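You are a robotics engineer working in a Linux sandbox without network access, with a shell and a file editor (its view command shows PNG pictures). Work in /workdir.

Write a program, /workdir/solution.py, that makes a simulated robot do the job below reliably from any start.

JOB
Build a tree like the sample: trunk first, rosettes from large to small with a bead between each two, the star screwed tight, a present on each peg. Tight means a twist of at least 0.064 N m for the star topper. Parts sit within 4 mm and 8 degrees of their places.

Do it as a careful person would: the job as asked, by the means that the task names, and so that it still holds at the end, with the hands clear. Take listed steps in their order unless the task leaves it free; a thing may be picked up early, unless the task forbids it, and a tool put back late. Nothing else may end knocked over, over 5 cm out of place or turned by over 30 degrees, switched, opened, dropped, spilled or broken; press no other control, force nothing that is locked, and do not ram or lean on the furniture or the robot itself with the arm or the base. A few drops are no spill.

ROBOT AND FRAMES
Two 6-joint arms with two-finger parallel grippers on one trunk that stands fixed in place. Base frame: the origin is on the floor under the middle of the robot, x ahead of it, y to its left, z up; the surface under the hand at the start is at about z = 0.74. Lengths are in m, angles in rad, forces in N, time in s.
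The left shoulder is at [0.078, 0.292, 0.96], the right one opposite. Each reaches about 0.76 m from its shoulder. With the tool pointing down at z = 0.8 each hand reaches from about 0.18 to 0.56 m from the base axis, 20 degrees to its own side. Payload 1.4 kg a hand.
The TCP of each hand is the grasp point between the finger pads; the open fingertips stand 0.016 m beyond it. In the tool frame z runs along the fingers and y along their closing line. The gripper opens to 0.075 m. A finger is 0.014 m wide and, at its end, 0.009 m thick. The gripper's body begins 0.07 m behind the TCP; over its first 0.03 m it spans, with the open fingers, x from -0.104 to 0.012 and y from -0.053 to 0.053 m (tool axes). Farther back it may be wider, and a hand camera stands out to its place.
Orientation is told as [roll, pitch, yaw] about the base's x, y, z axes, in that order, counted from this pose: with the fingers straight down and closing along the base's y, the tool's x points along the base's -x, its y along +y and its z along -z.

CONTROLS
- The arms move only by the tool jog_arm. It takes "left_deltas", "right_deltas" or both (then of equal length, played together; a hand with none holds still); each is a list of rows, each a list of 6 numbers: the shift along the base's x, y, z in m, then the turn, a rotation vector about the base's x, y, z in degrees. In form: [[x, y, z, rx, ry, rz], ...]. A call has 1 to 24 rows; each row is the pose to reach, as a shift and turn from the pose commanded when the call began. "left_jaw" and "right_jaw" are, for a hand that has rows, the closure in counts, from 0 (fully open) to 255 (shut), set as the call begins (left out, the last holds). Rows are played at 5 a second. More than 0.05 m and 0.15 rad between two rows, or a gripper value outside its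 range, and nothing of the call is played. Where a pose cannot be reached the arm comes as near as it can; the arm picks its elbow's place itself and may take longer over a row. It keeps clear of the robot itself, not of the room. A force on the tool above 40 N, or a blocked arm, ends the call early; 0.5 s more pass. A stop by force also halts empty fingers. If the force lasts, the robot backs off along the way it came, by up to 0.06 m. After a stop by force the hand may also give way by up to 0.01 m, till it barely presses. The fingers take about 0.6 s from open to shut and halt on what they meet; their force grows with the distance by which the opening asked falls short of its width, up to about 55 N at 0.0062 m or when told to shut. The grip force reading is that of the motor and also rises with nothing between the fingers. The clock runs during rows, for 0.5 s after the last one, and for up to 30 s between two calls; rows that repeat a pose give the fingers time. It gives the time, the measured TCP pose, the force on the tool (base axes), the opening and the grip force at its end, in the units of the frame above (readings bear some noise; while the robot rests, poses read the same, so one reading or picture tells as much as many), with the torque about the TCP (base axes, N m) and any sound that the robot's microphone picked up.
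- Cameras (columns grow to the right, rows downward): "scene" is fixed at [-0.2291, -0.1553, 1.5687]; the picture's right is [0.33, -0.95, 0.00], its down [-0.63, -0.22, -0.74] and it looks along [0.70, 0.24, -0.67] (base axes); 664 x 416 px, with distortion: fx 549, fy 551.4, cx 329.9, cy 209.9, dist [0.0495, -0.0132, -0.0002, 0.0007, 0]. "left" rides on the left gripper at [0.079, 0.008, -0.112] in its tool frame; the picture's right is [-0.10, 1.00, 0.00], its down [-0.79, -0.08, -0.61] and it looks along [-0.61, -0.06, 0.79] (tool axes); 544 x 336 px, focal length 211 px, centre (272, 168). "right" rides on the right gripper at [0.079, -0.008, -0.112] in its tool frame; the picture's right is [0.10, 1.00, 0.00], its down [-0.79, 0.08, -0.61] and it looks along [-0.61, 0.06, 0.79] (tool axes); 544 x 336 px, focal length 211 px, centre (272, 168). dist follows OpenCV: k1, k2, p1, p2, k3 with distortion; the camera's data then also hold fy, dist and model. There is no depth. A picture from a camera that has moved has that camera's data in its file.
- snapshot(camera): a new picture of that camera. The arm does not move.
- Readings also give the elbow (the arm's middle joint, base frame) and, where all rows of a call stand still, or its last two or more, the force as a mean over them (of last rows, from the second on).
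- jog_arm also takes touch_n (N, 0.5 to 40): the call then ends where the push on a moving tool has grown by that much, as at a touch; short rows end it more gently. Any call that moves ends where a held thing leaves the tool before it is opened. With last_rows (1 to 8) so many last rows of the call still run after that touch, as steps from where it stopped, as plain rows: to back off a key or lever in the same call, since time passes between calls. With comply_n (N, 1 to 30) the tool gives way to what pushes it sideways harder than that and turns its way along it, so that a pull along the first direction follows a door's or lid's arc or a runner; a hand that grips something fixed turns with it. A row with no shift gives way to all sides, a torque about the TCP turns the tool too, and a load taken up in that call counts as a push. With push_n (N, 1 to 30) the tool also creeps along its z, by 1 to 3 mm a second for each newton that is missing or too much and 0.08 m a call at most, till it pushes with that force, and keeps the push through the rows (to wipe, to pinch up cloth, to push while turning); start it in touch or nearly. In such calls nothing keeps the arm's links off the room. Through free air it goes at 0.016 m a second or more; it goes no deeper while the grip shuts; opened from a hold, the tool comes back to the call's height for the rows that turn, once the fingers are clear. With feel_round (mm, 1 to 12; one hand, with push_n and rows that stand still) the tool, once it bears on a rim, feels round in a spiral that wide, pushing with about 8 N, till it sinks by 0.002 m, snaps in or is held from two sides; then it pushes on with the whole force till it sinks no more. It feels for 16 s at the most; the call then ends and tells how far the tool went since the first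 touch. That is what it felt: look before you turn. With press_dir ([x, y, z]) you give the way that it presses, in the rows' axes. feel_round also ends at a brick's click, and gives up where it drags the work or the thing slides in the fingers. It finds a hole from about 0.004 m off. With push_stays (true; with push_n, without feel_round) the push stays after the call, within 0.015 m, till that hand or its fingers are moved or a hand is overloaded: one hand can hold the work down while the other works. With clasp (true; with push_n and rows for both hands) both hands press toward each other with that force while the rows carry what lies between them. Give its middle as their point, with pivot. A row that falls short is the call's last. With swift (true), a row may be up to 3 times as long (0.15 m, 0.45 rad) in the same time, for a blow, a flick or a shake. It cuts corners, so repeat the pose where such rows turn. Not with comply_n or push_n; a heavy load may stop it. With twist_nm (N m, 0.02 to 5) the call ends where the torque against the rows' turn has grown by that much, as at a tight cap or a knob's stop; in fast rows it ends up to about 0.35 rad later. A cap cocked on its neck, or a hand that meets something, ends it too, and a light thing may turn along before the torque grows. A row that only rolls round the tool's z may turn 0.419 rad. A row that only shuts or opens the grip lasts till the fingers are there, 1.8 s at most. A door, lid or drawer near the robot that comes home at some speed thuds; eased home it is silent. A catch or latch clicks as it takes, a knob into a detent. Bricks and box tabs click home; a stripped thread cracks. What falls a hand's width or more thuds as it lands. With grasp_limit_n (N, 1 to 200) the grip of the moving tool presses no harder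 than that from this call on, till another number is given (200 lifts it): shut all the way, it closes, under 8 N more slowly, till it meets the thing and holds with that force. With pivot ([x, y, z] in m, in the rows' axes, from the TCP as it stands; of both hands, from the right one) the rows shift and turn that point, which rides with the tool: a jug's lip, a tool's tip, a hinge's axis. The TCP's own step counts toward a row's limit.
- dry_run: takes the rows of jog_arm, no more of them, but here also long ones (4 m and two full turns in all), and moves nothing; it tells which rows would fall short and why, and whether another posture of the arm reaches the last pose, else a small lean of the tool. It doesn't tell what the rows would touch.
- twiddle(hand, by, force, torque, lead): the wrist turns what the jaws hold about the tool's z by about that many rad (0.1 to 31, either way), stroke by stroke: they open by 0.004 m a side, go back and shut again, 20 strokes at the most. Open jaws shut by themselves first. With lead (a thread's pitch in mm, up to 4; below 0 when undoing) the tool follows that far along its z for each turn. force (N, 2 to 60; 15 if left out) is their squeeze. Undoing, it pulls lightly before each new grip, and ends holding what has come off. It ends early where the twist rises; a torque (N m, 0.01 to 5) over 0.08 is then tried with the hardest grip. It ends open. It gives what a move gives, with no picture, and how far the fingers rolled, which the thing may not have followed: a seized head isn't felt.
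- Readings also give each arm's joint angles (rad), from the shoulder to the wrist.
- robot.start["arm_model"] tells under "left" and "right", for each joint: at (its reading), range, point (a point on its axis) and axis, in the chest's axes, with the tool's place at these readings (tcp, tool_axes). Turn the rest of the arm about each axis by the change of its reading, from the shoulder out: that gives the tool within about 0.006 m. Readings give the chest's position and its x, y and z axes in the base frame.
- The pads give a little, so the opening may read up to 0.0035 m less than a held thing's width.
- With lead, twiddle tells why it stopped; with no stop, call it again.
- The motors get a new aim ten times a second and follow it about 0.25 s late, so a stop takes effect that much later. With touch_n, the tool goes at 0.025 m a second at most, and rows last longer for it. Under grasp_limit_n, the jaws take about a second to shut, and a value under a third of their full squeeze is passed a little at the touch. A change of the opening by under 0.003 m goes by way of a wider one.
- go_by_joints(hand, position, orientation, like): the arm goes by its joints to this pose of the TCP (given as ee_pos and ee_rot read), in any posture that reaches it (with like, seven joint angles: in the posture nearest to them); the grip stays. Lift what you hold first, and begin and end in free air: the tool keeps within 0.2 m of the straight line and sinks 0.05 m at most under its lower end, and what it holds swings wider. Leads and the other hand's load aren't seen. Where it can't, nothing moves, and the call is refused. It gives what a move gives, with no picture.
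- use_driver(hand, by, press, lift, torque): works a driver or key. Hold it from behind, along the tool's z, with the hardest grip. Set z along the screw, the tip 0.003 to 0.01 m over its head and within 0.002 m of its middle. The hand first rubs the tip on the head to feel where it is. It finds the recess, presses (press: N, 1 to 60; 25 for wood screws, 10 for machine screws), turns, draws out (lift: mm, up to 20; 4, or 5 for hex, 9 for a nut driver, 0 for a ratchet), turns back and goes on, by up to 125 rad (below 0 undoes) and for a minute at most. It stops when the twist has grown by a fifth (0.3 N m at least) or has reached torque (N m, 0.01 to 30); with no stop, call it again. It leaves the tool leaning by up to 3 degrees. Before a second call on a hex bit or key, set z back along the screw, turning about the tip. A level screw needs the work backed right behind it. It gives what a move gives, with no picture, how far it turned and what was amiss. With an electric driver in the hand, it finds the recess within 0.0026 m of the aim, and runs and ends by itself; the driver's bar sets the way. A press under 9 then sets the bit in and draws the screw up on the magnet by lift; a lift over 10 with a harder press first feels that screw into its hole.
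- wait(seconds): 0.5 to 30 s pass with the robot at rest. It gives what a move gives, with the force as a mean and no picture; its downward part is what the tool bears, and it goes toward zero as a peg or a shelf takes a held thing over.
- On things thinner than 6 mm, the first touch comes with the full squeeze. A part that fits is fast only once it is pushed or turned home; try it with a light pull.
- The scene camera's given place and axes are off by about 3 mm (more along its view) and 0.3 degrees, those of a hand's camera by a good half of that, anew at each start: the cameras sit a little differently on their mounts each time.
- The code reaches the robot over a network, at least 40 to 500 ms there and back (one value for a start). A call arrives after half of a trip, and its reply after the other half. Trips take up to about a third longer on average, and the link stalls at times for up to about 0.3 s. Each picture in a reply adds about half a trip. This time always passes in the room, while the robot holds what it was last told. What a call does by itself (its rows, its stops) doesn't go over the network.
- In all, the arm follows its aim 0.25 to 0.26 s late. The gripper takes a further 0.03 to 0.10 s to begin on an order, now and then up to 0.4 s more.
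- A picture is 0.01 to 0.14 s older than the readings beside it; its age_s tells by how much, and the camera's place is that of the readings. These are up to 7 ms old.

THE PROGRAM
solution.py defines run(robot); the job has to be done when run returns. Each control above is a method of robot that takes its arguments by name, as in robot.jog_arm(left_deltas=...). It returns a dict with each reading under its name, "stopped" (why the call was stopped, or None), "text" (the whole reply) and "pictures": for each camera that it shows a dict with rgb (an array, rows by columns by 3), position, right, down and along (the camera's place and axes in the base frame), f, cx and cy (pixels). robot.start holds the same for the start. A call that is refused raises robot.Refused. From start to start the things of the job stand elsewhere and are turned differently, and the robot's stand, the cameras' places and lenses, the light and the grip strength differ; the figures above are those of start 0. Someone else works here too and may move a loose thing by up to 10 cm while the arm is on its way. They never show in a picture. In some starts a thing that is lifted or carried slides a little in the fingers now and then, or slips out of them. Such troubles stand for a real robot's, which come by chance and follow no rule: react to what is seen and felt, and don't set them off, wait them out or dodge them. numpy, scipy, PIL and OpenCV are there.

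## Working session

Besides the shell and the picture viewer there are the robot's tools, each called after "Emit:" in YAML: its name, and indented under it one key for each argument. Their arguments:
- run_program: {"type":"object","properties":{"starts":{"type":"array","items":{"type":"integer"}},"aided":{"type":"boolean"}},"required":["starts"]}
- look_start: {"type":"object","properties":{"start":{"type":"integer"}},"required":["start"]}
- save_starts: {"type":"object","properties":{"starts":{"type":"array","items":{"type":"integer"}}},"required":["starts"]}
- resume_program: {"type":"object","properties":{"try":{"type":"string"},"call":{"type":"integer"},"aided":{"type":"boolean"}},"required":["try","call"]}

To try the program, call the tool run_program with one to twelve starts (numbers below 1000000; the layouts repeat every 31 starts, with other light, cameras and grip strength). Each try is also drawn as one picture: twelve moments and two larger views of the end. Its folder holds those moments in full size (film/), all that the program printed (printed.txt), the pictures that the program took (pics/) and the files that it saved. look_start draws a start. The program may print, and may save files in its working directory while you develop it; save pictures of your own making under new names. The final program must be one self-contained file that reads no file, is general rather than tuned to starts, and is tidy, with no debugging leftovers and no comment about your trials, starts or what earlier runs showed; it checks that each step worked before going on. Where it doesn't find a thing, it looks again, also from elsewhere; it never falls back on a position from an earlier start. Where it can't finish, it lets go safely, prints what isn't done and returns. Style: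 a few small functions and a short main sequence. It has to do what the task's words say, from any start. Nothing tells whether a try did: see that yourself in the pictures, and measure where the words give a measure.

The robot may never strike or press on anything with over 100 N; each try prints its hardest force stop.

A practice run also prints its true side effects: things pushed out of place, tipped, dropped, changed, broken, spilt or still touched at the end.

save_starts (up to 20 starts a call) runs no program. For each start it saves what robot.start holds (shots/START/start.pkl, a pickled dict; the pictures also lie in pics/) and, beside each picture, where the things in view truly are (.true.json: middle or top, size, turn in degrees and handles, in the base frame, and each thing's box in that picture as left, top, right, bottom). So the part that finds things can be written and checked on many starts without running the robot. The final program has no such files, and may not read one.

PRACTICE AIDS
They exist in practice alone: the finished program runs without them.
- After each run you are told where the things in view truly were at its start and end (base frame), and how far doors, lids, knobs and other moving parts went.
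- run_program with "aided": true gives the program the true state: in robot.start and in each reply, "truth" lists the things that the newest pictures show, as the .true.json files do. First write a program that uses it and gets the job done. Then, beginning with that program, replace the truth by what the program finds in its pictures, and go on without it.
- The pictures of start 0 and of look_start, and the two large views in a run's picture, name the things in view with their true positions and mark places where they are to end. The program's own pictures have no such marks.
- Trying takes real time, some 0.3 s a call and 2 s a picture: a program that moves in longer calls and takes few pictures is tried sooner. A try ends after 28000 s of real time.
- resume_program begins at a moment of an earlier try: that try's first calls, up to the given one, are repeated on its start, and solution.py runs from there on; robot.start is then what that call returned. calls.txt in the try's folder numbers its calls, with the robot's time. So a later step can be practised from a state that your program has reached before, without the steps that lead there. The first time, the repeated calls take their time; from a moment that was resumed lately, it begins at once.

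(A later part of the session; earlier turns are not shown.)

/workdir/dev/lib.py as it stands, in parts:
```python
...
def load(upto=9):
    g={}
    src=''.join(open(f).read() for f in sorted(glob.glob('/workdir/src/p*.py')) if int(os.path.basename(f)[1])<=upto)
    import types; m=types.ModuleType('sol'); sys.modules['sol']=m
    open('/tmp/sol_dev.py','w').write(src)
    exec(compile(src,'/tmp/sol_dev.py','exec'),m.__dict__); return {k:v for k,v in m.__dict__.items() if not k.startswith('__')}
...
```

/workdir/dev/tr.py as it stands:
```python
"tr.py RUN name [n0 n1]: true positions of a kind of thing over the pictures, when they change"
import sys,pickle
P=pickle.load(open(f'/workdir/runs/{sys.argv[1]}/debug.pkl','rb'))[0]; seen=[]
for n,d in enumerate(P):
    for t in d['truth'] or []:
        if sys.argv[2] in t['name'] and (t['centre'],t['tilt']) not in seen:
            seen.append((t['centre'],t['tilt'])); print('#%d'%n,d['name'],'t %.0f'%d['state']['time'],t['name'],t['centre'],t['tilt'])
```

Emit:
run_program:
  starts: [203,206,207,209,211,213,216,191,204,222,223,200]
  aided: true

```text
start 203: the program ran to its end; ended at 1246 s after 721 calls; force stops 0; side effects: none; picture: runs/031_start203/film.png
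truly, at the start (base frame, m): tree stand middle [0.471, -0.073, 0.868], turned -96.0 degrees; tree trunk middle [0.377, -0.234, 0.754], turned -95.0 degrees; paper rosette middle [0.668, 0.098, 0.749], turned -117.0 degrees; spacer bead middle [0.342, 0.053, 0.748], turned -83.0 degrees; paper rosette middle [0.616, -0.337, 0.749], turned -95.0 degrees; spacer bead middle [0.365, -0.004, 0.748], turned -92.0 degrees; paper rosette middle [0.484, 0.31, 0.749], turned -54.0 degrees; spacer bead middle [0.361, -0.059, 0.748], turned -105.0 degrees; paper rosette middle [0.407, -0.435, 0.749], turned -118.0 degrees; spacer bead middle [0.365, -0.126, 0.748], turned -91.0 degrees; paper rosette middle [0.428, 0.119, 0.749], turned -59.0 degrees; spacer bead middle [0.37, -0.169, 0.748], turned -91.0 degrees; paper rosette middle [0.487, -0.259, 0.749], turned -71.0 degrees; round present middle [0.629, -0.059, 0.755], turned -91.0 degrees; round present middle [0.657, -0.143, 0.755], turned -95.0 degrees; star topper middle [0.359, -0.309, 0.774], turned -19.0 degrees
truly, at the end (base frame, m): tree stand middle [0.464, -0.068, 0.868], turned -100.0 degrees; tree trunk middle [0.464, -0.068, 0.774], turned -70.0 degrees; paper rosette middle [0.464, -0.068, 0.797], turned -157.0 degrees; paper rosette middle [0.465, -0.068, 0.832], turned -67.0 degrees; paper rosette middle [0.465, -0.068, 0.867], turned -113.0 degrees; spacer bead middle [0.465, -0.068, 0.815], turned -113.0 degrees; paper rosette middle [0.464, -0.068, 0.902], turned -78.0 degrees; spacer bead middle [0.465, -0.068, 0.849], turned -69.0 degrees; paper rosette middle [0.464, -0.068, 0.936], turned -70.0 degrees; paper rosette middle [0.464, -0.068, 0.971], turned -43.0 degrees; round present middle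 [0.48, 0.018, 0.775], turned -129.0 degrees; round present middle [0.449, -0.154, 0.775], turned -24.0 degrees; star topper middle [0.464, -0.068, 1.019], turned 28.0 degrees
Trouble: the left arm stopped: stopped in row 2 (left hand): the held thing left the tool; the commanded pose is now the measured one.
The tree is built.

start 206: the program ran to its end; ended at 1294 s after 700 calls; force stops 0; side effects: none; picture: runs/031_start206/film.png
truly, at the start (base frame, m): tree stand middle [0.476, 0.053, 0.868], turned -83.0 degrees; tree trunk middle [0.372, -0.099, 0.754], turned -80.0 degrees; paper rosette middle [0.684, 0.265, 0.749], turned -53.0 degrees; spacer bead middle [0.451, 0.245, 0.748], turned -84.0 degrees; paper rosette middle [0.576, -0.16, 0.749], turned -84.0 degrees; spacer bead middle [0.367, 0.162, 0.748], turned -86.0 degrees; paper rosette middle [0.425, 0.419, 0.749], turned -107.0 degrees; spacer bead middle [0.353, 0.08, 0.748], turned -96.0 degrees; paper rosette middle [0.563, -0.318, 0.749], turned 109.0 degrees; spacer bead middle [0.359, 0.022, 0.748], turned 102.0 degrees; paper rosette middle [0.525, 0.274, 0.749], turned -105.0 degrees; spacer bead middle [0.338, -0.031, 0.748], turned -106.0 degrees; paper rosette middle [0.443, -0.121, 0.749], turned -115.0 degrees; round present middle [0.615, 0.083, 0.755], turned -71.0 degrees; round present middle [0.605, 0.017, 0.755], turned -105.0 degrees; star topper middle [0.361, -0.178, 0.774], turned -123.0 degrees
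truly, at the end (base frame, m): tree stand middle [0.486, 0.069, 0.868], turned -94.0 degrees; tree trunk middle [0.486, 0.068, 0.774], turned -66.0 degrees; paper rosette middle [0.486, 0.069, 0.797], turned -77.0 degrees; spacer bead middle [0.486, 0.068, 0.954], turned -110.0 degrees; paper rosette middle [0.486, 0.069, 0.832], turned -80.0 degrees; paper rosette middle [0.486, 0.068, 0.867], turned -159.0 degrees; paper rosette middle [0.486, 0.068, 0.902], turned 142.0 degrees; spacer bead middle [0.485, 0.069, 0.815], turned 117.0 degrees; paper rosette middle [0.486, 0.068, 0.936], turned -144.0 degrees; spacer bead middle [0.486, 0.069, 0.849], turned -109.0 degrees; paper rosette middle [0.486, 0.068, 0.971], turned -110.0 degrees; round present middle [0.492, 0.156, 0.775], turned -76.0 degrees; round present middle [0.48, -0.019, 0.775], turned -81.0 degrees; star topper middle [0.486, 0.069, 1.019], turned -147.0 degrees
The tree is built.

start 207: the program ran to its end; ended at 1268 s after 724 calls; force stops 0; side effects: none; picture: runs/031_start207/film.png
truly, at the start (base frame, m): tree stand middle [0.541, -0.077, 0.868], turned -86.0 degrees; tree trunk middle [0.414, -0.261, 0.754], turned -57.0 degrees; paper rosette middle [0.662, 0.168, 0.749], turned -80.0 degrees; spacer bead middle [0.499, 0.062, 0.748], turned -93.0 degrees; paper rosette middle [0.669, -0.29, 0.749], turned -151.0 degrees; spacer bead middle [0.437, 0.042, 0.748], turned 59.0 degrees; paper rosette middle [0.502, 0.279, 0.749], turned -98.0 degrees; spacer bead middle [0.432, -0.05, 0.748], turned -108.0 degrees; paper rosette middle [0.508, -0.495, 0.749], turned 1.0 degrees; spacer bead middle [0.386, -0.05, 0.748], turned -72.0 degrees; paper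 rosette middle [0.472, 0.146, 0.749], turned -54.0 degrees; spacer bead middle [0.404, -0.166, 0.748], turned -118.0 degrees; paper rosette middle [0.5, -0.274, 0.749], turned -81.0 degrees; round present middle [0.662, -0.027, 0.755], turned 112.0 degrees; round present middle [0.663, -0.089, 0.755], turned 94.0 degrees; star topper middle [0.384, -0.393, 0.774], turned -80.0 degrees
truly, at the end (base frame, m): tree stand middle [0.54, -0.076, 0.868], turned -88.0 degrees; tree trunk middle [0.541, -0.076, 0.774], turned -46.0 degrees; paper rosette middle [0.541, -0.076, 0.797], turned -108.0 degrees; spacer bead middle [0.54, -0.076, 0.954], turned -107.0 degrees; paper rosette middle [0.541, -0.076, 0.832], turned -135.0 degrees; spacer bead middle [0.541, -0.076, 0.815], turned 44.0 degrees; paper rosette middle [0.541, -0.076, 0.867], turned -138.0 degrees; spacer bead middle [0.541, -0.076, 0.849], turned -136.0 degrees; paper rosette middle [0.54, -0.076, 0.902], turned 44.0 degrees; spacer bead middle [0.541, -0.076, 0.884], turned -90.0 degrees; paper rosette middle [0.54, -0.076, 0.936], turned -79.0 degrees; spacer bead middle [0.54, -0.076, 0.919], turned -118.0 degrees; paper rosette middle [0.54, -0.076, 0.971], turned -63.0 degrees; round present middle [0.537, 0.012, 0.775], turned 75.0 degrees; round present middle [0.544, -0.164, 0.775], turned 135.0 degrees; star topper middle [0.54, -0.076, 1.019], turned 23.0 degrees
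Trouble: the hand does not get down to the present.
The tree is built.

start 209: the program ran to its end; ended at 1172 s after 689 calls; force stops 0; side effects: none; picture: runs/031_start209/film.png
truly, at the start (base frame, m): tree stand middle [0.515, -0.105, 0.868], turned -93.0 degrees; tree trunk middle [0.401, -0.185, 0.754], turned -93.0 degrees; paper rosette middle [0.652, 0.126, 0.749], turned -117.0 degrees; spacer bead middle [0.402, 0.037, 0.748], turned -64.0 degrees; paper rosette middle [0.575, -0.305, 0.749], turned -90.0 degrees; spacer bead middle [0.414, -0.101, 0.748], turned -64.0 degrees; paper rosette middle [0.403, 0.253, 0.749], turned -99.0 degrees; spacer bead middle [0.369, -0.041, 0.748], turned -107.0 degrees; paper rosette middle [0.477, -0.44, 0.749], turned 76.0 degrees; spacer bead middle [0.342, -0.095, 0.748], turned -117.0 degrees; paper rosette middle [0.443, 0.123, 0.749], turned -57.0 degrees; spacer bead middle [0.332, -0.209, 0.748], turned -51.0 degrees; paper rosette middle [0.44, -0.299, 0.749], turned -118.0 degrees; round present middle [0.636, -0.049, 0.755], turned -107.0 degrees; round present middle [0.644, -0.113, 0.755], turned -63.0 degrees; star topper middle [0.343, -0.348, 0.774], turned 54.0 degrees
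truly, at the end (base frame, m): tree stand middle [0.508, -0.1, 0.868], turned -98.0 degrees; tree trunk middle [0.508, -0.1, 0.774], turned -91.0 degrees; paper rosette middle [0.508, -0.101, 0.797], turned -149.0 degrees; paper rosette middle [0.508, -0.1, 0.832], turned -70.0 degrees; paper rosette middle [0.508, -0.1, 0.867], turned -113.0 degrees; spacer bead middle [0.508, -0.1, 0.815], turned -136.0 degrees; paper rosette middle [0.508, -0.1, 0.902], turned 101.0 degrees; spacer bead middle [0.508, -0.1, 0.919], turned -136.0 degrees; paper rosette middle [0.508, -0.1, 0.936], turned -88.0 degrees; spacer bead middle [0.508, -0.1, 0.954], turned -23.0 degrees; paper rosette middle [0.508, -0.1, 0.971], turned -69.0 degrees; round present middle [0.52, -0.013, 0.775], turned -146.0 degrees; round present middle [0.496, -0.187, 0.775], turned -40.0 degrees; star topper middle [0.508, -0.1, 1.019], turned 22.0 degrees
The tree is built.

start 211: the program ran to its end; ended at 1295 s after 647 calls; force stops 0; side effects: none; picture: runs/031_start211/film.png
truly, at the start (base frame, m): tree stand middle [0.532, -0.035, 0.868], turned -76.0 degrees; tree trunk middle [0.386, -0.242, 0.754], turned -66.0 degrees; paper rosette middle [0.685, 0.208, 0.749], turned -97.0 degrees; spacer bead middle [0.405, 0.091, 0.748], turned -74.0 degrees; paper rosette middle [0.625, -0.255, 0.749], turned -90.0 degrees; spacer bead middle [0.505, 0.134, 0.748], turned -106.0 degrees; paper rosette middle [0.582, 0.378, 0.749], turned -33.0 degrees; spacer bead middle [0.402, -0.024, 0.748], turned -118.0 degrees; paper rosette middle [0.478, -0.336, 0.749], turned 24.0 degrees; spacer bead middle [0.377, -0.109, 0.748], turned -84.0 degrees; paper rosette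 middle [0.514, 0.212, 0.749], turned -64.0 degrees; spacer bead middle [0.419, -0.099, 0.748], turned 84.0 degrees; paper rosette middle [0.484, -0.204, 0.749], turned -110.0 degrees; round present middle [0.688, 0.026, 0.755], turned -67.0 degrees; round present middle [0.679, -0.049, 0.755], turned -95.0 degrees; star topper middle [0.362, -0.32, 0.774], turned -52.0 degrees
truly, at the end (base frame, m): tree stand middle [0.528, -0.034, 0.868], turned -80.0 degrees; tree trunk middle [0.527, -0.034, 0.774], turned -27.0 degrees; paper rosette middle [0.529, -0.034, 0.797], turned -125.0 degrees; spacer bead middle [0.528, -0.034, 0.954], turned -82.0 degrees; paper rosette middle [0.529, -0.034, 0.832], turned -72.0 degrees; spacer bead middle [0.528, -0.034, 0.884], turned -116.0 degrees; paper rosette middle [0.528, -0.034, 0.867], turned -79.0 degrees; spacer bead middle [0.529, -0.034, 0.815], turned -106.0 degrees; paper rosette middle [0.528, -0.034, 0.902], turned 4.0 degrees; paper rosette middle [0.528, -0.034, 0.936], turned -93.0 degrees; spacer bead middle [0.529, -0.034, 0.849], turned 94.0 degrees; paper rosette middle [0.528, -0.034, 0.971], turned -96.0 degrees; round present middle [0.512, 0.052, 0.775], turned -111.0 degrees; round present middle [0.543, -0.12, 0.775], turned -57.0 degrees; star topper middle [0.528, -0.034, 1.019], turned 27.0 degrees
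The tree is built.

start 213: the program ran to its end; ended at 1178 s after 694 calls; force stops 0; side effects: none; picture: runs/031_start213/film.png
truly, at the start (base frame, m): tree stand middle [0.464, -0.092, 0.868], turned -90.0 degrees; tree trunk middle [0.316, -0.284, 0.754], turned -64.0 degrees; paper rosette middle [0.54, 0.112, 0.749], turned -84.0 degrees; spacer bead middle [0.358, -0.053, 0.748], turned -71.0 degrees; paper rosette middle [0.556, -0.317, 0.749], turned -101.0 degrees; spacer bead middle [0.29, 0.002, 0.748], turned -112.0 degrees; paper rosette middle [0.51, 0.305, 0.749], turned 11.0 degrees; spacer bead middle [0.288, -0.07, 0.748], turned -126.0 degrees; paper rosette middle [0.372, -0.414, 0.749], turned -106.0 degrees; spacer bead middle [0.374, -0.188, 0.748], turned -75.0 degrees; paper rosette middle [0.312, 0.119, 0.749], turned -112.0 degrees; spacer bead middle [0.316, -0.228, 0.748], turned -68.0 degrees; paper rosette middle [0.437, -0.271, 0.749], turned -89.0 degrees; round present middle [0.432, 0.059, 0.755], turned -82.0 degrees; round present middle [0.606, -0.053, 0.755], turned 25.0 degrees; star topper middle [0.261, -0.313, 0.774], turned -99.0 degrees
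truly, at the end (base frame, m): tree stand middle [0.463, -0.091, 0.868], turned -93.0 degrees; paper rosette middle [0.463, -0.091, 0.797], turned -113.0 degrees; paper rosette middle [0.463, -0.09, 0.832], turned -77.0 degrees; paper rosette middle [0.463, -0.091, 0.867], turned -25.0 degrees; paper rosette middle [0.463, -0.091, 0.902], turned -58.0 degrees; paper rosette middle [0.463, -0.091, 0.936], turned -146.0 degrees; paper rosette middle [0.463, -0.091, 0.971], turned -47.0 degrees; round present middle [0.467, -0.003, 0.775], turned -140.0 degrees; round present middle [0.458, -0.178, 0.775], turned 36.0 degrees; star topper middle [0.463, -0.091, 1.019], turned -44.0 degrees
The tree is built.

start 216: the program ran to its end; ended at 1116 s after 654 calls; force stops 0; side effects: none; picture: runs/031_start216/film.png
truly, at the start (base frame, m): tree stand middle [0.506, 0.028, 0.868], turned 86.0 degrees; tree trunk middle [0.341, -0.131, 0.754], turned 58.0 degrees; paper rosette middle [0.6, 0.272, 0.749], turned -85.0 degrees; spacer bead middle [0.334, 0.102, 0.748], turned -89.0 degrees; paper rosette middle [0.596, -0.205, 0.749], turned -92.0 degrees; spacer bead middle [0.376, 0.086, 0.748], turned 104.0 degrees; paper rosette middle [0.409, 0.378, 0.749], turned 138.0 degrees; spacer bead middle [0.33, 0.051, 0.748], turned -76.0 degrees; paper rosette middle [0.418, -0.349, 0.749], turned -95.0 degrees; spacer bead middle [0.356, -0.01, 0.748], turned -86.0 degrees; paper rosette middle [0.468, 0.222, 0.749], turned 169.0 degrees; spacer bead middle [0.41, -0.05, 0.748], turned -92.0 degrees; paper rosette middle [0.453, -0.18, 0.749], turned 9.0 degrees; round present middle [0.622, 0.132, 0.755], turned -59.0 degrees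; round present middle [0.65, 0.012, 0.755], turned -73.0 degrees; star topper middle [0.329, -0.295, 0.774], turned 102.0 degrees
truly, at the end (base frame, m): tree stand middle [0.508, 0.033, 0.868], turned 81.0 degrees; tree trunk middle [0.508, 0.033, 0.774], turned 76.0 degrees; paper rosette middle [0.508, 0.032, 0.797], turned -113.0 degrees; paper rosette middle [0.508, 0.033, 0.832], turned -77.0 degrees; paper rosette middle [0.508, 0.033, 0.867], turned 85.0 degrees; paper rosette middle [0.508, 0.033, 0.902], turned -81.0 degrees; paper rosette middle [0.508, 0.033, 0.936], turned 143.0 degrees; spacer bead middle [0.508, 0.033, 0.815], turned -80.0 degrees; paper rosette middle [0.508, 0.033, 0.971], turned 23.0 degrees; round present middle [0.521, 0.119, 0.775], turned -138.0 degrees; round present middle [0.494, -0.054, 0.775], turned -51.0 degrees; star topper middle [0.508, 0.033, 1.019], turned -146.0 degrees; elf thigh middle [0.377, -0.645, 0.758], turned -90.0 degrees
The tree is built.

start 191: the program ran to its end; ended at 1943 s after 979 calls; force stops 0; side effects: none; picture: runs/031_start191/film.png
truly, at the start (base frame, m): tree stand middle [0.612, 0.012, 0.868], turned -86.0 degrees; tree trunk middle [0.499, -0.105, 0.754], turned -95.0 degrees; paper rosette middle [0.706, 0.245, 0.749], turned -105.0 degrees; spacer bead middle [0.482, 0.154, 0.748], turned 16.0 degrees; paper rosette middle [0.723, -0.218, 0.749], turned -67.0 degrees; spacer bead middle [0.486, 0.084, 0.748], turned -90.0 degrees; paper rosette middle [0.521, 0.372, 0.749], turned -147.0 degrees; spacer bead middle [0.505, -0.04, 0.748], turned -180.0 degrees; paper rosette middle [0.561, -0.317, 0.749], turned -113.0 degrees; spacer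 bead middle [0.466, 0.036, 0.748], turned -102.0 degrees; paper rosette middle [0.5, 0.245, 0.749], turned -89.0 degrees; spacer bead middle [0.432, -0.052, 0.748], turned -86.0 degrees; paper rosette middle [0.474, -0.186, 0.749], turned -112.0 degrees; round present middle [0.722, 0.055, 0.755], turned -88.0 degrees; round present middle [0.729, -0.005, 0.755], turned -100.0 degrees; star topper middle [0.447, -0.359, 0.774], turned 51.0 degrees
truly, at the end (base frame, m): tree stand middle [0.614, 0.014, 0.868], turned -97.0 degrees; tree trunk middle [0.614, 0.014, 0.774], turned -97.0 degrees; paper rosette middle [0.613, 0.014, 0.797], turned -151.0 degrees; spacer bead middle [0.614, 0.014, 0.849], turned -16.0 degrees; paper rosette middle [0.613, 0.014, 0.832], turned -51.0 degrees; spacer bead middle [0.613, 0.014, 0.954], turned -94.0 degrees; paper rosette middle [0.613, 0.014, 0.867], turned 164.0 degrees; spacer bead middle [0.614, 0.014, 0.884], turned 163.0 degrees; paper rosette middle [0.614, 0.014, 0.902], turned -62.0 degrees; spacer bead middle [0.613, 0.014, 0.919], turned -107.0 degrees; paper rosette middle [0.613, 0.014, 0.936], turned -121.0 degrees; spacer bead middle [0.613, 0.015, 0.815], turned -81.0 degrees; paper rosette middle [0.613, 0.014, 0.971], turned -108.0 degrees; round present middle [0.586, -0.18, 0.755], turned -92.0 degrees; round present middle [0.621, 0.168, 0.755], turned -90.0 degrees; star topper middle [0.614, 0.014, 1.019], turned 22.0 degrees
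Trouble: the bead is not where it was.
Trouble: the cameras do not show the present over its pin.
Trouble: the left arm stopped: left hand out of reach, approached as far as the arm can.
Trouble: the left arm stopped: left hand out of reach, approached as far as the arm can.
Trouble: the left arm stopped: left hand out of reach, approached as far as the arm can.
Trouble: the left arm stopped: left hand out of reach, approached as far as the arm can.
Trouble: the left arm stopped: left hand out of reach, approached as far as the arm can.
Trouble: the left arm stopped: left hand out of reach, approached as far as the arm can.
Trouble: the left arm stopped: left hand out of reach, approached as far as the arm can.
Trouble: the left arm stopped: left hand out of reach, approached as far as the arm can.
Trouble: the left arm stopped: left hand out of reach, approached as far as the arm can.
Not done: the first present, the second present

start 204: the program ran to its end; ended at 1444 s after 728 calls; force stops 0; side effects: none; picture: runs/031_start204/film.png
truly, at the start (base frame, m): tree stand middle [0.562, -0.091, 0.868], turned -94.0 degrees; tree trunk middle [0.392, -0.237, 0.754], turned -85.0 degrees; paper rosette middle [0.639, 0.111, 0.749], turned -88.0 degrees; spacer bead middle [0.453, -0.011, 0.748], turned 0.0 degrees; paper rosette middle [0.663, -0.339, 0.749], turned -92.0 degrees; spacer bead middle [0.455, 0.033, 0.748], turned -115.0 degrees; paper rosette middle [0.532, 0.301, 0.749], turned -54.0 degrees; spacer bead middle [0.424, -0.051, 0.748], turned -92.0 degrees; paper rosette middle [0.512, -0.48, 0.749], turned -107.0 degrees; spacer bead middle [0.446, -0.105, 0.748], turned -106.0 degrees; paper rosette middle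 [0.464, 0.145, 0.749], turned -60.0 degrees; spacer bead middle [0.386, -0.14, 0.748], turned 9.0 degrees; paper rosette middle [0.424, -0.309, 0.749], turned -69.0 degrees; round present middle [0.707, -0.077, 0.755], turned -93.0 degrees; round present middle [0.678, -0.132, 0.755], turned -91.0 degrees; star topper middle [0.657, -0.542, 0.774], turned 70.0 degrees
truly, at the end (base frame, m): tree stand middle [0.557, -0.088, 0.868], turned -100.0 degrees; tree trunk middle [0.557, -0.087, 0.774], turned -93.0 degrees; paper rosette middle [0.558, -0.088, 0.797], turned -108.0 degrees; spacer bead middle [0.557, -0.087, 0.919], turned -17.0 degrees; paper rosette middle [0.557, -0.088, 0.832], turned -70.0 degrees; spacer bead middle [0.557, -0.088, 0.954], turned -138.0 degrees; paper rosette middle [0.558, -0.088, 0.867], turned -98.0 degrees; paper rosette middle [0.558, -0.088, 0.902], turned -64.0 degrees; spacer bead middle [0.558, -0.087, 0.849], turned -112.0 degrees; paper rosette middle [0.557, -0.088, 0.936], turned -91.0 degrees; spacer bead middle [0.558, -0.088, 0.815], turned -4.0 degrees; paper rosette middle [0.557, -0.088, 0.971], turned -49.0 degrees; round present middle [0.542, -0.174, 0.775], turned -43.0 degrees; round present middle [0.572, -0.001, 0.775], turned 169.0 degrees; star topper middle [0.557, -0.088, 1.019], turned 108.0 degrees
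The tree is built.

start 222: the program ran to its end; ended at 2035 s after 1189 calls; force stops 0; side effects: rt present on the floor; picture: runs/031_start222/film.png
truly, at the start (base frame, m): tree stand middle [0.612, 0.012, 0.868], turned -86.0 degrees; tree trunk middle [0.499, -0.105, 0.754], turned -95.0 degrees; paper rosette middle [0.706, 0.245, 0.749], turned -105.0 degrees; spacer bead middle [0.482, 0.154, 0.748], turned 16.0 degrees; paper rosette middle [0.723, -0.218, 0.749], turned -67.0 degrees; spacer bead middle [0.486, 0.084, 0.748], turned -90.0 degrees; paper rosette middle [0.521, 0.372, 0.749], turned -147.0 degrees; spacer bead middle [0.505, -0.04, 0.748], turned -180.0 degrees; paper rosette middle [0.561, -0.317, 0.749], turned -113.0 degrees; spacer bead middle [0.466, 0.036, 0.748], turned -102.0 degrees; paper rosette middle [0.5, 0.245, 0.749], turned -89.0 degrees; spacer bead middle [0.432, -0.052, 0.748], turned -86.0 degrees; paper rosette middle [0.474, -0.186, 0.749], turned -112.0 degrees; round present middle [0.722, 0.055, 0.755], turned -88.0 degrees; round present middle [0.729, -0.005, 0.755], turned -100.0 degrees; star topper middle [0.447, -0.359, 0.774], turned 51.0 degrees
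truly, at the end (base frame, m): tree stand middle [0.609, 0.014, 0.868], turned -96.0 degrees; paper rosette middle [0.61, 0.015, 0.797], turned -122.0 degrees; paper rosette middle [0.61, 0.014, 0.832], turned -48.0 degrees; spacer bead middle [0.61, 0.015, 0.954], turned -70.0 degrees; paper rosette middle [0.61, 0.014, 0.867], turned 167.0 degrees; paper rosette middle [0.609, 0.015, 0.902], turned -58.0 degrees; spacer bead middle [0.61, 0.015, 0.919], turned -104.0 degrees; paper rosette middle [0.61, 0.015, 0.936], turned -116.0 degrees; paper rosette middle [0.61, 0.015, 0.971], turned -99.0 degrees; round present middle [0.601, -0.073, 0.775], turned -27.0 degrees; round present middle [0.251, 0.014, 0.018], turned 137.0 degrees; star topper middle [0.609, 0.014, 1.019], turned 24.0 degrees
Trouble: the right arm stopped: stopped in row 16 (right hand): the held thing left the tool; the commanded pose is now the measured one.
Trouble: the hand does not get down to the bead.
Trouble: the hand does not get down to the bead.
Trouble: the bead is not where it was.
Trouble: the part is not to be seen.
Trouble: the part is not to be seen.
Trouble: the part is not to be seen.
Trouble: the part is not to be seen.
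Trouble: the part is not to be seen.
Trouble: the part is not to be seen.
Trouble: the part is not to be seen.
Trouble: the part is not to be seen.
Trouble: the part is not to be seen.
Trouble: the part is not to be seen.
Not done: the second present

start 223: the program ran to its end; ended at 1263 s after 696 calls; force stops 0; side effects: none; picture: runs/031_start223/film.png
truly, at the start (base frame, m): tree stand middle [0.56, -0.106, 0.868], turned -91.0 degrees; tree trunk middle [0.46, -0.215, 0.754], turned -77.0 degrees; paper rosette middle [0.721, 0.103, 0.749], turned -96.0 degrees; spacer bead middle [0.461, -0.018, 0.748], turned -72.0 degrees; paper rosette middle [0.625, -0.305, 0.749], turned -90.0 degrees; spacer bead middle [0.456, -0.115, 0.748], turned -84.0 degrees; paper rosette middle [0.518, 0.265, 0.749], turned -110.0 degrees; spacer bead middle [0.399, -0.002, 0.748], turned 45.0 degrees; paper rosette middle [0.44, -0.405, 0.749], turned -73.0 degrees; spacer bead middle [0.397, -0.076, 0.748], turned -85.0 degrees; paper rosette middle [0.474, 0.079, 0.749], turned 163.0 degrees; spacer bead middle [0.406, -0.24, 0.748], turned -67.0 degrees; paper rosette middle [0.477, -0.295, 0.749], turned -105.0 degrees; round present middle [0.574, 0.056, 0.755], turned -86.0 degrees; round present middle [0.674, -0.08, 0.755], turned 131.0 degrees; star topper middle [0.629, -0.427, 0.774], turned -61.0 degrees
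truly, at the end (base frame, m): tree stand middle [0.555, -0.102, 0.868], turned -96.0 degrees; tree trunk middle [0.555, -0.102, 0.774], turned -74.0 degrees; paper rosette middle [0.556, -0.102, 0.797], turned -111.0 degrees; spacer bead middle [0.555, -0.102, 0.815], turned -95.0 degrees; paper rosette middle [0.555, -0.102, 0.832], turned -73.0 degrees; paper rosette middle [0.556, -0.102, 0.867], turned -155.0 degrees; paper rosette middle [0.556, -0.102, 0.902], turned -50.0 degrees; spacer bead middle [0.555, -0.102, 0.919], turned -95.0 degrees; paper rosette middle [0.555, -0.102, 0.936], turned 130.0 degrees; spacer bead middle [0.556, -0.102, 0.954], turned -51.0 degrees; paper rosette middle [0.556, -0.102, 0.971], turned -96.0 degrees; round present middle [0.565, -0.015, 0.775], turned -152.0 degrees; round present middle [0.546, -0.189, 0.775], turned 163.0 degrees; star topper middle [0.555, -0.102, 1.019], turned 18.0 degrees
The tree is built.

start 200: the program ran to its end; ended at 1567 s after 732 calls; force stops 0; side effects: none; picture: runs/031_start200/film.png
truly, at the start (base frame, m): tree stand middle [0.545, -0.047, 0.868], turned -92.0 degrees; tree trunk middle [0.384, -0.179, 0.754], turned -87.0 degrees; paper rosette middle [0.675, 0.213, 0.749], turned -70.0 degrees; spacer bead middle [0.436, 0.14, 0.748], turned -102.0 degrees; paper rosette middle [0.627, -0.252, 0.749], turned -87.0 degrees; spacer bead middle [0.445, 0.093, 0.748], turned -88.0 degrees; paper rosette middle [0.465, 0.279, 0.749], turned -160.0 degrees; spacer bead middle [0.382, 0.056, 0.748], turned -82.0 degrees; paper rosette middle [0.56, -0.424, 0.749], turned -96.0 degrees; spacer bead middle [0.396, -0.037, 0.748], turned -125.0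 degrees; paper rosette middle [0.518, 0.158, 0.749], turned -99.0 degrees; spacer bead middle [0.441, -0.097, 0.748], turned -105.0 degrees; paper rosette middle [0.484, -0.254, 0.749], turned -61.0 degrees; round present middle [0.676, 0.043, 0.755], turned -101.0 degrees; round present middle [0.708, -0.087, 0.755], turned -106.0 degrees; star topper middle [0.398, -0.273, 0.774], turned -119.0 degrees
truly, at the end (base frame, m): tree stand middle [0.542, -0.044, 0.868], turned -96.0 degrees; tree trunk middle [0.542, -0.044, 0.774], turned -109.0 degrees; paper rosette middle [0.542, -0.044, 0.797], turned -106.0 degrees; spacer bead middle [0.542, -0.045, 0.954], turned -135.0 degrees; paper rosette middle [0.542, -0.044, 0.832], turned -71.0 degrees; paper rosette middle [0.542, -0.045, 0.867], turned 156.0 degrees; spacer bead middle [0.542, -0.045, 0.919], turned -102.0 degrees; paper rosette middle [0.542, -0.044, 0.902], turned -56.0 degrees; paper rosette middle [0.542, -0.044, 0.936], turned -119.0 degrees; paper rosette middle [0.542, -0.045, 0.971], turned 35.0 degrees; round present middle [0.552, 0.043, 0.775], turned -166.0 degrees; round present middle [0.533, -0.131, 0.775], turned -68.0 degrees; star topper middle [0.542, -0.044, 1.019], turned -155.0 degrees
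Trouble: the right arm stopped: stopped in row 10 (right hand): the held thing left the tool; the commanded pose is now the measured one.
Trouble: the rosette is not where it was.
The tree is built.
```

```bash
cd /workdir; grep -n "PRINT\|TAKE\|SET DOWN\|SURVEY\|CALL\|took" runs/031_start222/log.txt | grep -v "torque grew" | cut -c1-170 | head -24; OMP_NUM_THREADS=1 python dev/tr.py 031_start222 present | cut -c1-100 | head -12
```

```text
200:  20.1 SURVEY 7 True [609.7, 11.6, 995.5] yaw 94.0 [('tr', 15, 495, -105), ('be', 11, 483, 84), ('ro', 26, 471, -186), ('be', 11, 429, -52), ('be', 11, 479, 154), ('b
211:  57.8 TAKE present r14 left yaw-15 tilt 53 roll 0 gap 14 room 11 [721.2, 49.8, 740.7] call 25
217:  69.8 took; width 27.0 foot-corner [-1.3, 1.0, -12.1]
225:  87.2 SET DOWN at [580.0, -180.0, 740.0]
248: 123.9 TAKE present r14 right yaw+12 tilt 63 roll -28 gap -5 room 7 [726.6, 2.6, 739.4] call 50
263: 151.6 took; width 22.5 foot-corner [-1.3, -1.3, -16.6]
264: 151.6 CALL 65 jog_arm stopped: stopped in row 16 (right hand): the held thing left the tool; the commanded pose is now the measured one heard: None []
266: 160.1 PRINT Trouble: the right arm stopped: stopped in row 16 (right hand): the held thing left the tool; the commanded pose is now the measured one.
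984: 217.8 SURVEY 27 False [607.3, 10.8, 995.5] yaw 92.0 [('be', 11, 463, 36), ('be', 11, 502, -40), ('tr', 15, 496, -106), ('be', 11, 484, 85), ('ro', 61, 717, -217), ('
995: 251.6 TAKE trunk r15 left yaw+0 tilt 50 roll 0 gap 17 room 110 [497.4, -110.7, 741.8] call 108
1000: 259.8 took; width 28.9 foot-corner [-1.8, 1.6, -10.4]
1040: 299.1 TAKE rosette r69 left yaw-10 tilt 53 roll 0 gap 12 room 71 [707.4, 243.2, 738.8] call 139
1047: 308.2 took; width 20.3 foot-corner [-1.8, 0.5, -10.7]
1076: 336.6 TAKE bead r11 left yaw+0 tilt 50 roll 0 gap 11 room 148 [504.1, -44.7, 740.3] call 164
1081: 343.9 took; width 20.7 foot-corner [-2.6, 2.0, -2.7]
1118: 374.0 TAKE rosette r61 right yaw-0 tilt 53 roll 0 gap 12 room 37 [725.6, -214.3, 736.8] call 191
1123: 381.6 took; width 19.3 foot-corner [-2.3, -0.3, -11.9]
1167: 427.4 TAKE bead r11 left yaw+0 tilt 50 roll 0 gap 11 room 115 [483.0, 150.9, 737.6] call 225
1172: 434.9 took; width 20.9 foot-corner [-2.9, 1.0, -3.3]
1215: 478.4 TAKE rosette r52 left yaw+0 tilt 53 roll 0 gap 12 room 110 [523.6, 371.2, 736.7] call 258
1220: 485.9 took; width 18.9 foot-corner [-3.4, -0.5, -12.5]
1256: 515.2 TAKE bead r11 left yaw+0 tilt 50 roll 0 gap 11 room 144 [430.7, -56.4, 741.1] call 284
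1261: 519.7 PRINT Trouble: the hand does not get down to the bead.
1823: 574.2 SURVEY 81 False [609.2, 11.0, 995.5] yaw 92.0 [('be', 11, 463, 35), ('pr', 14, 582, -180), ('be', 11, 483, 83), ('ro', 34, 497, 244), ('ro', 43, 558, -316), (
#0 left t 4 round present [0.722, 0.055, 0.755] 0
#0 left t 4 round present [0.729, -0.005, 0.755] 0
#9 left t 82 round present [0.574, -0.167, 0.78] 0
#10 right t 110 round present [0.585, -0.179, 0.755] 0
#14 left t 164 round present [0.444, -0.026, 0.754] 90
#68 left t 515 round present [0.445, -0.027, 0.754] 90
#83 left t 621 round present [0.251, 0.019, 0.02] 46
#92 right t 663 round present [0.251, 0.019, 0.02] 47
#122 right t 860 round present [0.251, 0.019, 0.02] 48
#134 left t 956 round present [0.251, 0.018, 0.02] 48
#137 left t 978 round present [0.251, 0.018, 0.02] 49
#155 left t 1242 round present [0.251, 0.018, 0.019] 51
```

```bash
cd /workdir; n=$(grep -n "cameras do not show" runs/031_start191/log.txt | cut -d: -f1); sed -n "$((n-48)),$((n+22))p" runs/031_start191/log.txt | cut -c1-135 | sed 's/ F \[.*Tz [-0-9.]*//; s/  */ /g'
```

```text
1369.1 play 679 l at [582.3, 180.1, 809.0] yt -13 25 lag [2.5, 2.1, 3.4] w 50.9 
1369.1 locate #112 left gold sup 0.96 [1.3, -2.9, 5.0]
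1371.0 play 681 l at [571.6, 180.7, 780.1] yt -13 46 lag [-0.7, 0.8, -4.0] w 50.9 
1372.3 play 682 l at [571.5, 180.8, 780.0] yt -13 46 lag [-0.7, 0.9, -4.1] w 50.9 
1372.3 locate #112 left gold sup 0.96 [1.3, -2.9, 5.0]
1372.3 locate #113 left gold sup 0.85 [4.2, -3.7, 2.2]
1372.3 locate #112 left gold sup 0.95 [-2.2, 0.6, 2.6]
1372.3 locate #113 left gold sup 0.85 [0.8, -0.1, -0.3]
1372.3 standing present [112, 113] [3.5, -3.6, 2.4]
1372.3 TAKE present r14 left yaw+0 tilt 47 roll 0 gap 18 room 158 [588.6, 173.3, 742.4] call 683
1374.3 play 684 l at [590.4, 172.9, 765.6] yt -13 47 lag [-0.1, 0.1, 3.1] w 50.9 
1375.6 play 685 l at [590.4, 172.3, 756.7] yt -13 47 lag [-0.1, -0.6, 0.3] w 50.9 
1378.9 play 686 l at [592.4, 172.0, 757.5] yt -13 48 lag [1.6, -0.8, 1.1] w 26.8 
1380.3 play 687 l at [588.7, 173.0, 781.8] yt -13 47 lag [-1.8, 0.1, -4.7] w 26.8 
1380.3 took; width 26.8 foot-corner [-4.1, 1.0, -15.0]
1385.5 play 688 l at [620.4, 101.1, 819.4] yt -84 48 lag [1.0, -1.3, 1.5] w 26.7 
1388.0 play 689 l at [618.7, 101.8, 817.7] yt -84 48 lag [-0.6, -0.6, -0.3] w 26.7 
1389.9 play 690 l at [620.3, 101.4, 799.5] yt -84 48 lag [1.0, -1.0, 1.5] w 26.7 
1393.5 play 691 r at [488.1, 63.8, 814.1] yt 16 45 lag [1.3, -1.4, 1.8] w 75.0 
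1394.8 play 692 r at [487.6, 64.6, 814.7] yt 16 45 lag [0.8, -0.7, 2.4] w 75.0 
1394.8 locate #114 left gold sup 0.87 [0.1, 0.7, -2.0]
1394.8 grip present True 0.87 [0.1, 0.7, -2.0]
1394.8 locate #115 right gold sup 0.90 [-3.8, 7.3, -4.6]
1394.8 locate #114 left wood sup 0.56 [4.6, -0.5, 1.8]
1394.8 locate #115 right wood sup 0.94 [-0.7, 3.5, 1.3]
1394.8 offset [-4.2, 7.4, 4.9] top-pin [4.7, -3.2, 5.4]
1400.4 play 695 l at [623.8, 94.8, 806.2] yt -84 48 lag [0.3, 0.3, 0.7] w 26.7 
1400.4 locate #116 left gold sup 0.78 [0.3, -0.1, 0.2]
1400.4 grip present True 0.78 [0.3, -0.1, 0.2]
1400.4 locate #117 right gold sup 0.97 [-4.6, 9.9, -6.1]
1400.4 locate #116 left wood sup 0.97 [9.1, -3.0, 7.3]
1400.4 locate #117 right wood sup 1.00 [-0.6, 3.2, 1.2]
1400.4 offset [-3.7, 1.9, 13.6] top-pin [9.2, -5.1, 5.7]
1405.1 play 698 l at [617.1, 95.6, 795.0] yt -84 48 lag [-9.9, 2.9, -10.9] w 26.7 
1405.1 locate #118 left gold sup 0.84 [-0.5, -0.1, 0.2]
1405.1 grip present True 0.84 [-0.5, -0.1, 0.2]
1405.1 locate #119 right gold sup 0.89 [-5.8, 11.2, -7.0]
1405.1 locate #118 left wood sup 0.27 [10.9, -0.6, 3.8]
1405.1 locate #119 right wood sup 0.44 [-0.7, 3.6, 1.4]
1405.1 offset NONE
1411.2 play 701 l at [632.2, 93.9, 828.6] yt -85 48 lag [12.5, -3.9, 17.5] w 26.7 
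1411.2 locate #120 left gold sup 0.70 [1.2, -1.3, 3.9]
1411.2 grip present True 0.70 [1.2, -1.3, 3.9]
1411.2 locate #121 right gold sup 0.15 [-4.6, 14.3, -2.4]
1411.2 locate #120 left wood sup 0.31 [9.9, -3.0, 4.1]
1411.2 locate #121 right wood sup 1.00 [-0.6, 3.0, 1.2]
1411.2 offset NONE
1416.7 play 704 l at [612.4, 97.4, 804.6] yt -85 47 lag [-4.7, -2.1, -7.4] w 26.7 
1416.7 PRINT Trouble: the cameras do not show the present over its pin.
1418.3 play 705 l at [617.6, 102.4, 815.1] yt -84 47 lag [-0.3, -0.9, -0.8] w 26.7 
1420.8 play 706 l at [619.1, 103.4, 816.9] yt -84 47 lag [1.1, 0.2, 1.0] w 26.7 
1423.2 play 707 l at [616.6, 102.7, 795.1] yt -84 48 lag [-1.2, -0.4, -1.0] w 26.7 
1423.2 locate #122 left gold sup 0.85 [-0.9, 1.3, -4.3]
1423.2 grip present True 0.85 [-0.9, 1.3, -4.3]
1423.2 locate #123 right gold sup 0.85 [-3.8, 7.0, -4.5]
1423.2 locate #122 left wood sup 0.39 [4.7, 0.4, -0.2]
1423.2 locate #123 right wood sup 0.67 [-0.6, 3.1, 1.3]
1423.2 offset [-6.8, 8.2, 2.6] top-pin [5.0, -3.4, 5.3]
1428.6 play 710 l at [624.4, 95.3, 807.6] yt -84 48 lag [1.0, 0.9, 2.1] w 26.7 
1428.6 locate #124 left gold sup 0.84 [-0.1, -0.2, 0.4]
1428.6 grip present True 0.84 [-0.1, -0.2, 0.4]
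1428.6 locate #125 right gold sup 0.93 [-5.3, 11.2, -7.1]
1428.6 locate #124 left wood sup 0.97 [12.2, -3.1, 7.6]
1428.6 locate #125 right wood sup 1.00 [-0.5, 3.0, 1.3]
1428.6 offset [-6.4, 2.9, 14.8] top-pin [12.4, -5.7, 6.0]
1428.6 CALL 713 jog_arm stopped: None heard: None ['left hand out of reach, approached as far as the arm can']
1434.9 play 713 l at [609.7, 97.8, 784.2] yt -85 47 lag [0.0, 0.0, 0.0] w 26.7 left hand out of reach,
1434.9 PRINT Trouble: the left arm stopped: left hand out of reach, approached as far as the arm can.
1438.8 play 714 r at [356.8, -382.1, 1093.6] yt -15 43 lag [-0.8, -0.1, -1.9] w 75.0 
1440.1 play 715 r at [356.9, -382.3, 1093.7] yt -15 43 lag [-0.7, -0.2, -1.8] w 75.0 
1447.6 play 717 l at [606.4, 169.6, 813.1] yt -13 48 lag [13.3, -3.7, 16.3] w 26.7 
```

```bash
cd /workdir; for s in 203 200; do n=$(grep -n "left the tool" runs/031_start$s/log.txt | head -1 | cut -d: -f1); sed -n "$((n-9)),$((n+1))p" runs/031_start$s/log.txt | grep -v locate | cut -c1-135 | sed 's/ F \[.*Tz [-0-9.]*//; s/  */ /g'; echo; done; sed -n "249,265p" runs/031_start222/log.txt | grep -v locate | cut -c1-135 | sed 's/ F \[.*Tz [-0-9.]*//; s/  */ /g'; grep -h "TAKE present" runs/0{28,29,31}_start*/log.txt -A14 | grep "roll -\?[1-9]\|took" | grep -A1 "roll" | cut -c1-100
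```

```text
 274.2 standing rosette [36, 37] [5.6, -0.0, -3.5]
 274.2 TAKE rosette r51 left yaw+0 tilt 47 roll 0 gap 28 room 144 [486.7, 310.6, 736.5] call 176
 275.9 play 177 l at [488.2, 312.0, 754.3] yt 1 47 lag [-0.5, 1.3, -0.2] w 42.8 
 276.9 play 178 l at [488.5, 311.4, 748.3] yt 1 47 lag [-0.2, 0.7, -0.2] w 42.8 
 280.3 play 179 l at [489.0, 311.9, 748.5] yt 1 47 lag [0.3, 1.2, 0.0] w 19.7 
 281.5 play 180 l at [486.8, 312.2, 774.5] yt 1 47 lag [-1.8, 1.5, -4.0] w 19.7 
 281.5 took; width 19.7 foot-corner [-2.4, -0.1, -12.0]
 281.5 CALL 181 jog_arm stopped: stopped in row 2 (left hand): the held thing left the tool; the commanded pose is now the measured one
 282.7 play 181 l at [488.6, 310.6, 776.8] yt 1 47 lag [0.0, 0.0, 0.0] w 0.0 stopped in row 2 (left ha

 59.2 standing trunk [7, 8] [0.4, 2.3, -1.7]
 59.2 TAKE trunk r15 right yaw-0 tilt 47 roll 0 gap 20 room 86 [381.0, -176.1, 738.3] call 25
 61.7 play 26 r at [382.2, -176.7, 753.2] yt 21 47 lag [-0.8, -1.2, -0.1] w 52.0 
 63.2 play 27 r at [381.4, -175.4, 746.0] yt 21 47 lag [-1.5, -0.0, -1.3] w 52.0 
 66.8 play 28 r at [382.2, -175.1, 746.6] yt 21 47 lag [-0.7, 0.3, -0.7] w 27.9 
 68.4 play 29 r at [381.3, -175.6, 774.4] yt 21 47 lag [-1.6, -0.2, -2.9] w 27.9 
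 68.4 took; width 27.9 foot-corner [-1.3, -0.5, -8.2]
 68.4 CALL 30 jog_arm stopped: stopped in row 10 (right hand): the held thing left the tool; the commanded pose is now the measured on
 71.5 play 30 r at [485.3, -77.1, 1035.5] yt 27 47 lag [0.0, 0.0, 0.0] w 6.4 stopped in row 10 (ri

 126.6 play 51 r at [732.2, 0.6, 768.6] yt 50 61 lag [3.9, -3.3, 7.1] w 46.1 
 128.0 play 52 r at [732.7, 1.1, 762.1] yt 49 61 lag [4.2, -2.8, 6.4] w 46.1 
 130.5 play 53 r at [732.5, 1.1, 761.6] yt 49 61 lag [4.0, -2.8, 5.9] w 46.1 
 131.5 play 54 r at [732.2, 0.0, 759.5] yt 49 61 lag [3.6, -3.8, 3.8] w 46.1 
 133.9 play 55 r at [732.3, 0.1, 760.0] yt 49 61 lag [3.7, -3.7, 4.3] w 46.1 
 135.0 play 56 r at [732.4, 0.2, 760.6] yt 48 62 lag [3.8, -3.6, 4.8] w 46.1 
 137.4 play 57 r at [732.4, 0.2, 760.4] yt 48 62 lag [3.8, -3.6, 4.6] w 46.1 
 138.6 play 58 r at [732.9, 0.5, 761.5] yt 48 62 lag [4.2, -3.3, 5.7] w 46.1 
 141.0 play 59 r at [732.8, 0.1, 760.7] yt 48 62 lag [4.1, -3.7, 4.9] w 46.1 
 142.0 play 60 r at [732.9, -0.1, 761.0] yt 48 62 lag [4.1, -3.9, 5.1] w 46.1 
 144.5 play 61 r at [732.8, -0.1, 760.9] yt 48 62 lag [4.0, -3.9, 5.0] w 46.1 
 145.5 play 62 r at [732.8, -0.3, 761.1] yt 47 62 lag [4.0, -4.1, 5.2] w 45.9 
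 148.7 play 63 r at [732.4, -0.8, 759.4] yt 48 62 lag [3.5, -4.4, 3.6] w 22.5 
 151.6 play 64 r at [713.5, -11.3, 764.7] yt 49 59 lag [-8.3, -1.1, -21.0] w 22.5 
 151.6 took; width 22.5 foot-corner [-1.3, -1.3, -16.6]
 151.6 CALL 65 jog_arm stopped: stopped in row 16 (right hand): the held thing left the tool; the commanded pose is now the measured on
 160.1 play 65 r at [461.9, -54.6, 853.1] yt 32 50 lag [0.0, 0.0, 0.0] w 11.0 stopped in row 16 (right
 121.5 TAKE present r14 right yaw+12 tilt 62 roll -22 gap -1 room 3 [729.1, 1.2, 739.6] call 55
 143.8 took; width 28.6 foot-corner [-2.2, -1.9, -16.3]
--
 164.5 TAKE present r14 right yaw+15 tilt 62 roll -22 gap -1 room 3 [726.2, -0.2, 741.9] call 74
 181.1 took; width 28.7 foot-corner [-2.1, -2.5, -17.2]
--
 131.5 TAKE present r14 right yaw+18 tilt 61 roll -22 gap 0 room 1 [721.6, -2.3, 740.1] call 55
 150.1 took; width 27.6 foot-corner [-2.0, -3.2, -18.0]
--
 128.1 TAKE present r14 right yaw+12 tilt 63 roll -22 gap -4 room 4 [728.1, 0.3, 740.3] call 61
 143.1 took; width 28.5 foot-corner [-2.0, -3.0, -18.7]
--
1423.0 TAKE present r14 right yaw+9 tilt 66 roll -35 gap -3 room 19 [738.7, -71.9, 735.1] call 701
1438.3 took; width 22.4 foot-corner [-1.9, -1.7, -16.8]
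--
 143.6 TAKE present r14 right yaw+12 tilt 63 roll -22 gap -4 room 4 [726.6, 1.8, 739.8] call 58
 159.0 took; width 28.5 foot-corner [-2.8, -3.5, -18.1]
--
 123.9 TAKE present r14 right yaw+12 tilt 63 roll -28 gap -5 room 7 [726.6, 2.6, 739.4] call 50
1600.9 took; width 26.5 foot-corner [-3.0, -0.7, -15.5]
```

```bash
cd /workdir; OMP_NUM_THREADS=1 python dev/tr.py 031_start200 trunk | cut -c1-100 | head -5;  OMP_NUM_THREADS=1 python dev/tr.py 031_start203 rosette | cut -c1-100 | grep "0\.[23][0-9]*, 0\.7[45]" | head -5; grep "PRINT\|TAKE trunk\|SURVEY" runs/031_start200/log.txt | cut -c1-120 | head; sed -n 264,275p runs/031_start200/log.txt >/dev/null; grep -h "left the tool" runs/0*/log.txt | grep play | cut -c1-75 ; grep -l "left the tool" runs/0*/log.txt; python - <<'EOF'
import pickle,cv2,numpy as np
P=pickle.load(open('/workdir/runs/031_start222/debug.pkl','rb'))[0]
def im(n): return cv2.imdecode(np.frombuffer(P[n]['data']['rgb'],np.uint8),1)[...,::-1]
cv2.imwrite('/workdir/dev/a.png',np.hstack([im(14),im(68)]))
EOF
```

```text
#0 left t 4 tree trunk [0.384, -0.179, 0.754] 0
#9 left t 76 tree trunk [0.432, -0.137, 0.754] 0
#26 right t 204 tree trunk [0.545, -0.048, 1.02] 1
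#28 right t 224 tree trunk [0.545, -0.046, 0.774] 0
#113 left t 1475 tree trunk [0.542, -0.044, 0.774] 0
#0 left t 4 paper rosette [0.616, -0.337, 0.749] 0
#0 left t 4 paper rosette [0.484, 0.31, 0.749] 0
#0 left t 4 paper rosette [0.487, -0.259, 0.749] 0
#38 left t 288 paper rosette [0.482, 0.312, 0.749] 0
  26.1 SURVEY 7 True [542.9, -45.4, 995.5] yaw 88.0 [('be', 11, 437, -96), ('be', 11, 441, 94), ('pr', 14, 668, 44), ('r
  59.2 TAKE trunk r15 right yaw-0 tilt 47 roll 0 gap 20 room 86 [381.0, -176.1, 738.3] call 25
  71.5 PRINT Trouble: the right arm stopped: stopped in row 10 (right hand): the held thing left the tool; the commanded
 134.4 SURVEY 22 False [542.3, -45.6, 995.5] yaw 88.0 [('be', 11, 437, -96), ('pr', 14, 701, -85), ('ro', 34, 514, 157),
 184.2 TAKE trunk r15 right yaw+10 tilt 47 roll 0 gap 12 room 149 [429.0, -133.7, 738.4] call 85
 450.6 PRINT Trouble: the rosette is not where it was.
 480.0 SURVEY 57 True [542.9, -45.8, 995.5] yaw 87.0 [('be', 11, 441, 93), ('ro', 34, 513, 158), ('ro', 43, 555, -421), 
1438.2 SURVEY 111 True [535.4, -43.3, 995.5] yaw 83.0 [('pr', 14, 700, -85), ('pr', 14, 667, 44)]
1566.3 PRINT The tree is built.
 240.8       play 149 l 21 at [503.3, 63.5, 923.7] yt -28 59 lag [0.0, 0.0,
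 345.6       play 177 r at [376.6, 56.0, 993.3] yt 48 48 lag [0.0, 0.0, 0.0
 583.1       play 312 l at [476.3, -6.1, 1003.1] yt -37 48 lag [0.0, 0.0, 0
 203.0       play 103 r at [725.2, -2.5, 757.4] yt 46 59 lag [0.0, 0.0, 0.0
  82.6       play 45 l at [516.2, -62.7, 871.2] yt -39 59 lag [0.0, 0.0, 0.
  71.5       play 30 r at [485.3, -77.1, 1035.5] yt 27 47 lag [0.0, 0.0, 0.
 282.7       play 181 l at [488.6, 310.6, 776.8] yt 1 47 lag [0.0, 0.0, 0.0
 160.1       play 65 r at [461.9, -54.6, 853.1] yt 32 50 lag [0.0, 0.0, 0.0
runs/009_start3/log.txt
runs/018_start41/log.txt
runs/021_start76/log.txt
runs/025_start98/log.txt
runs/029_start177/log.txt
runs/031_start200/log.txt
runs/031_start203/log.txt
runs/031_start222/log.txt
```

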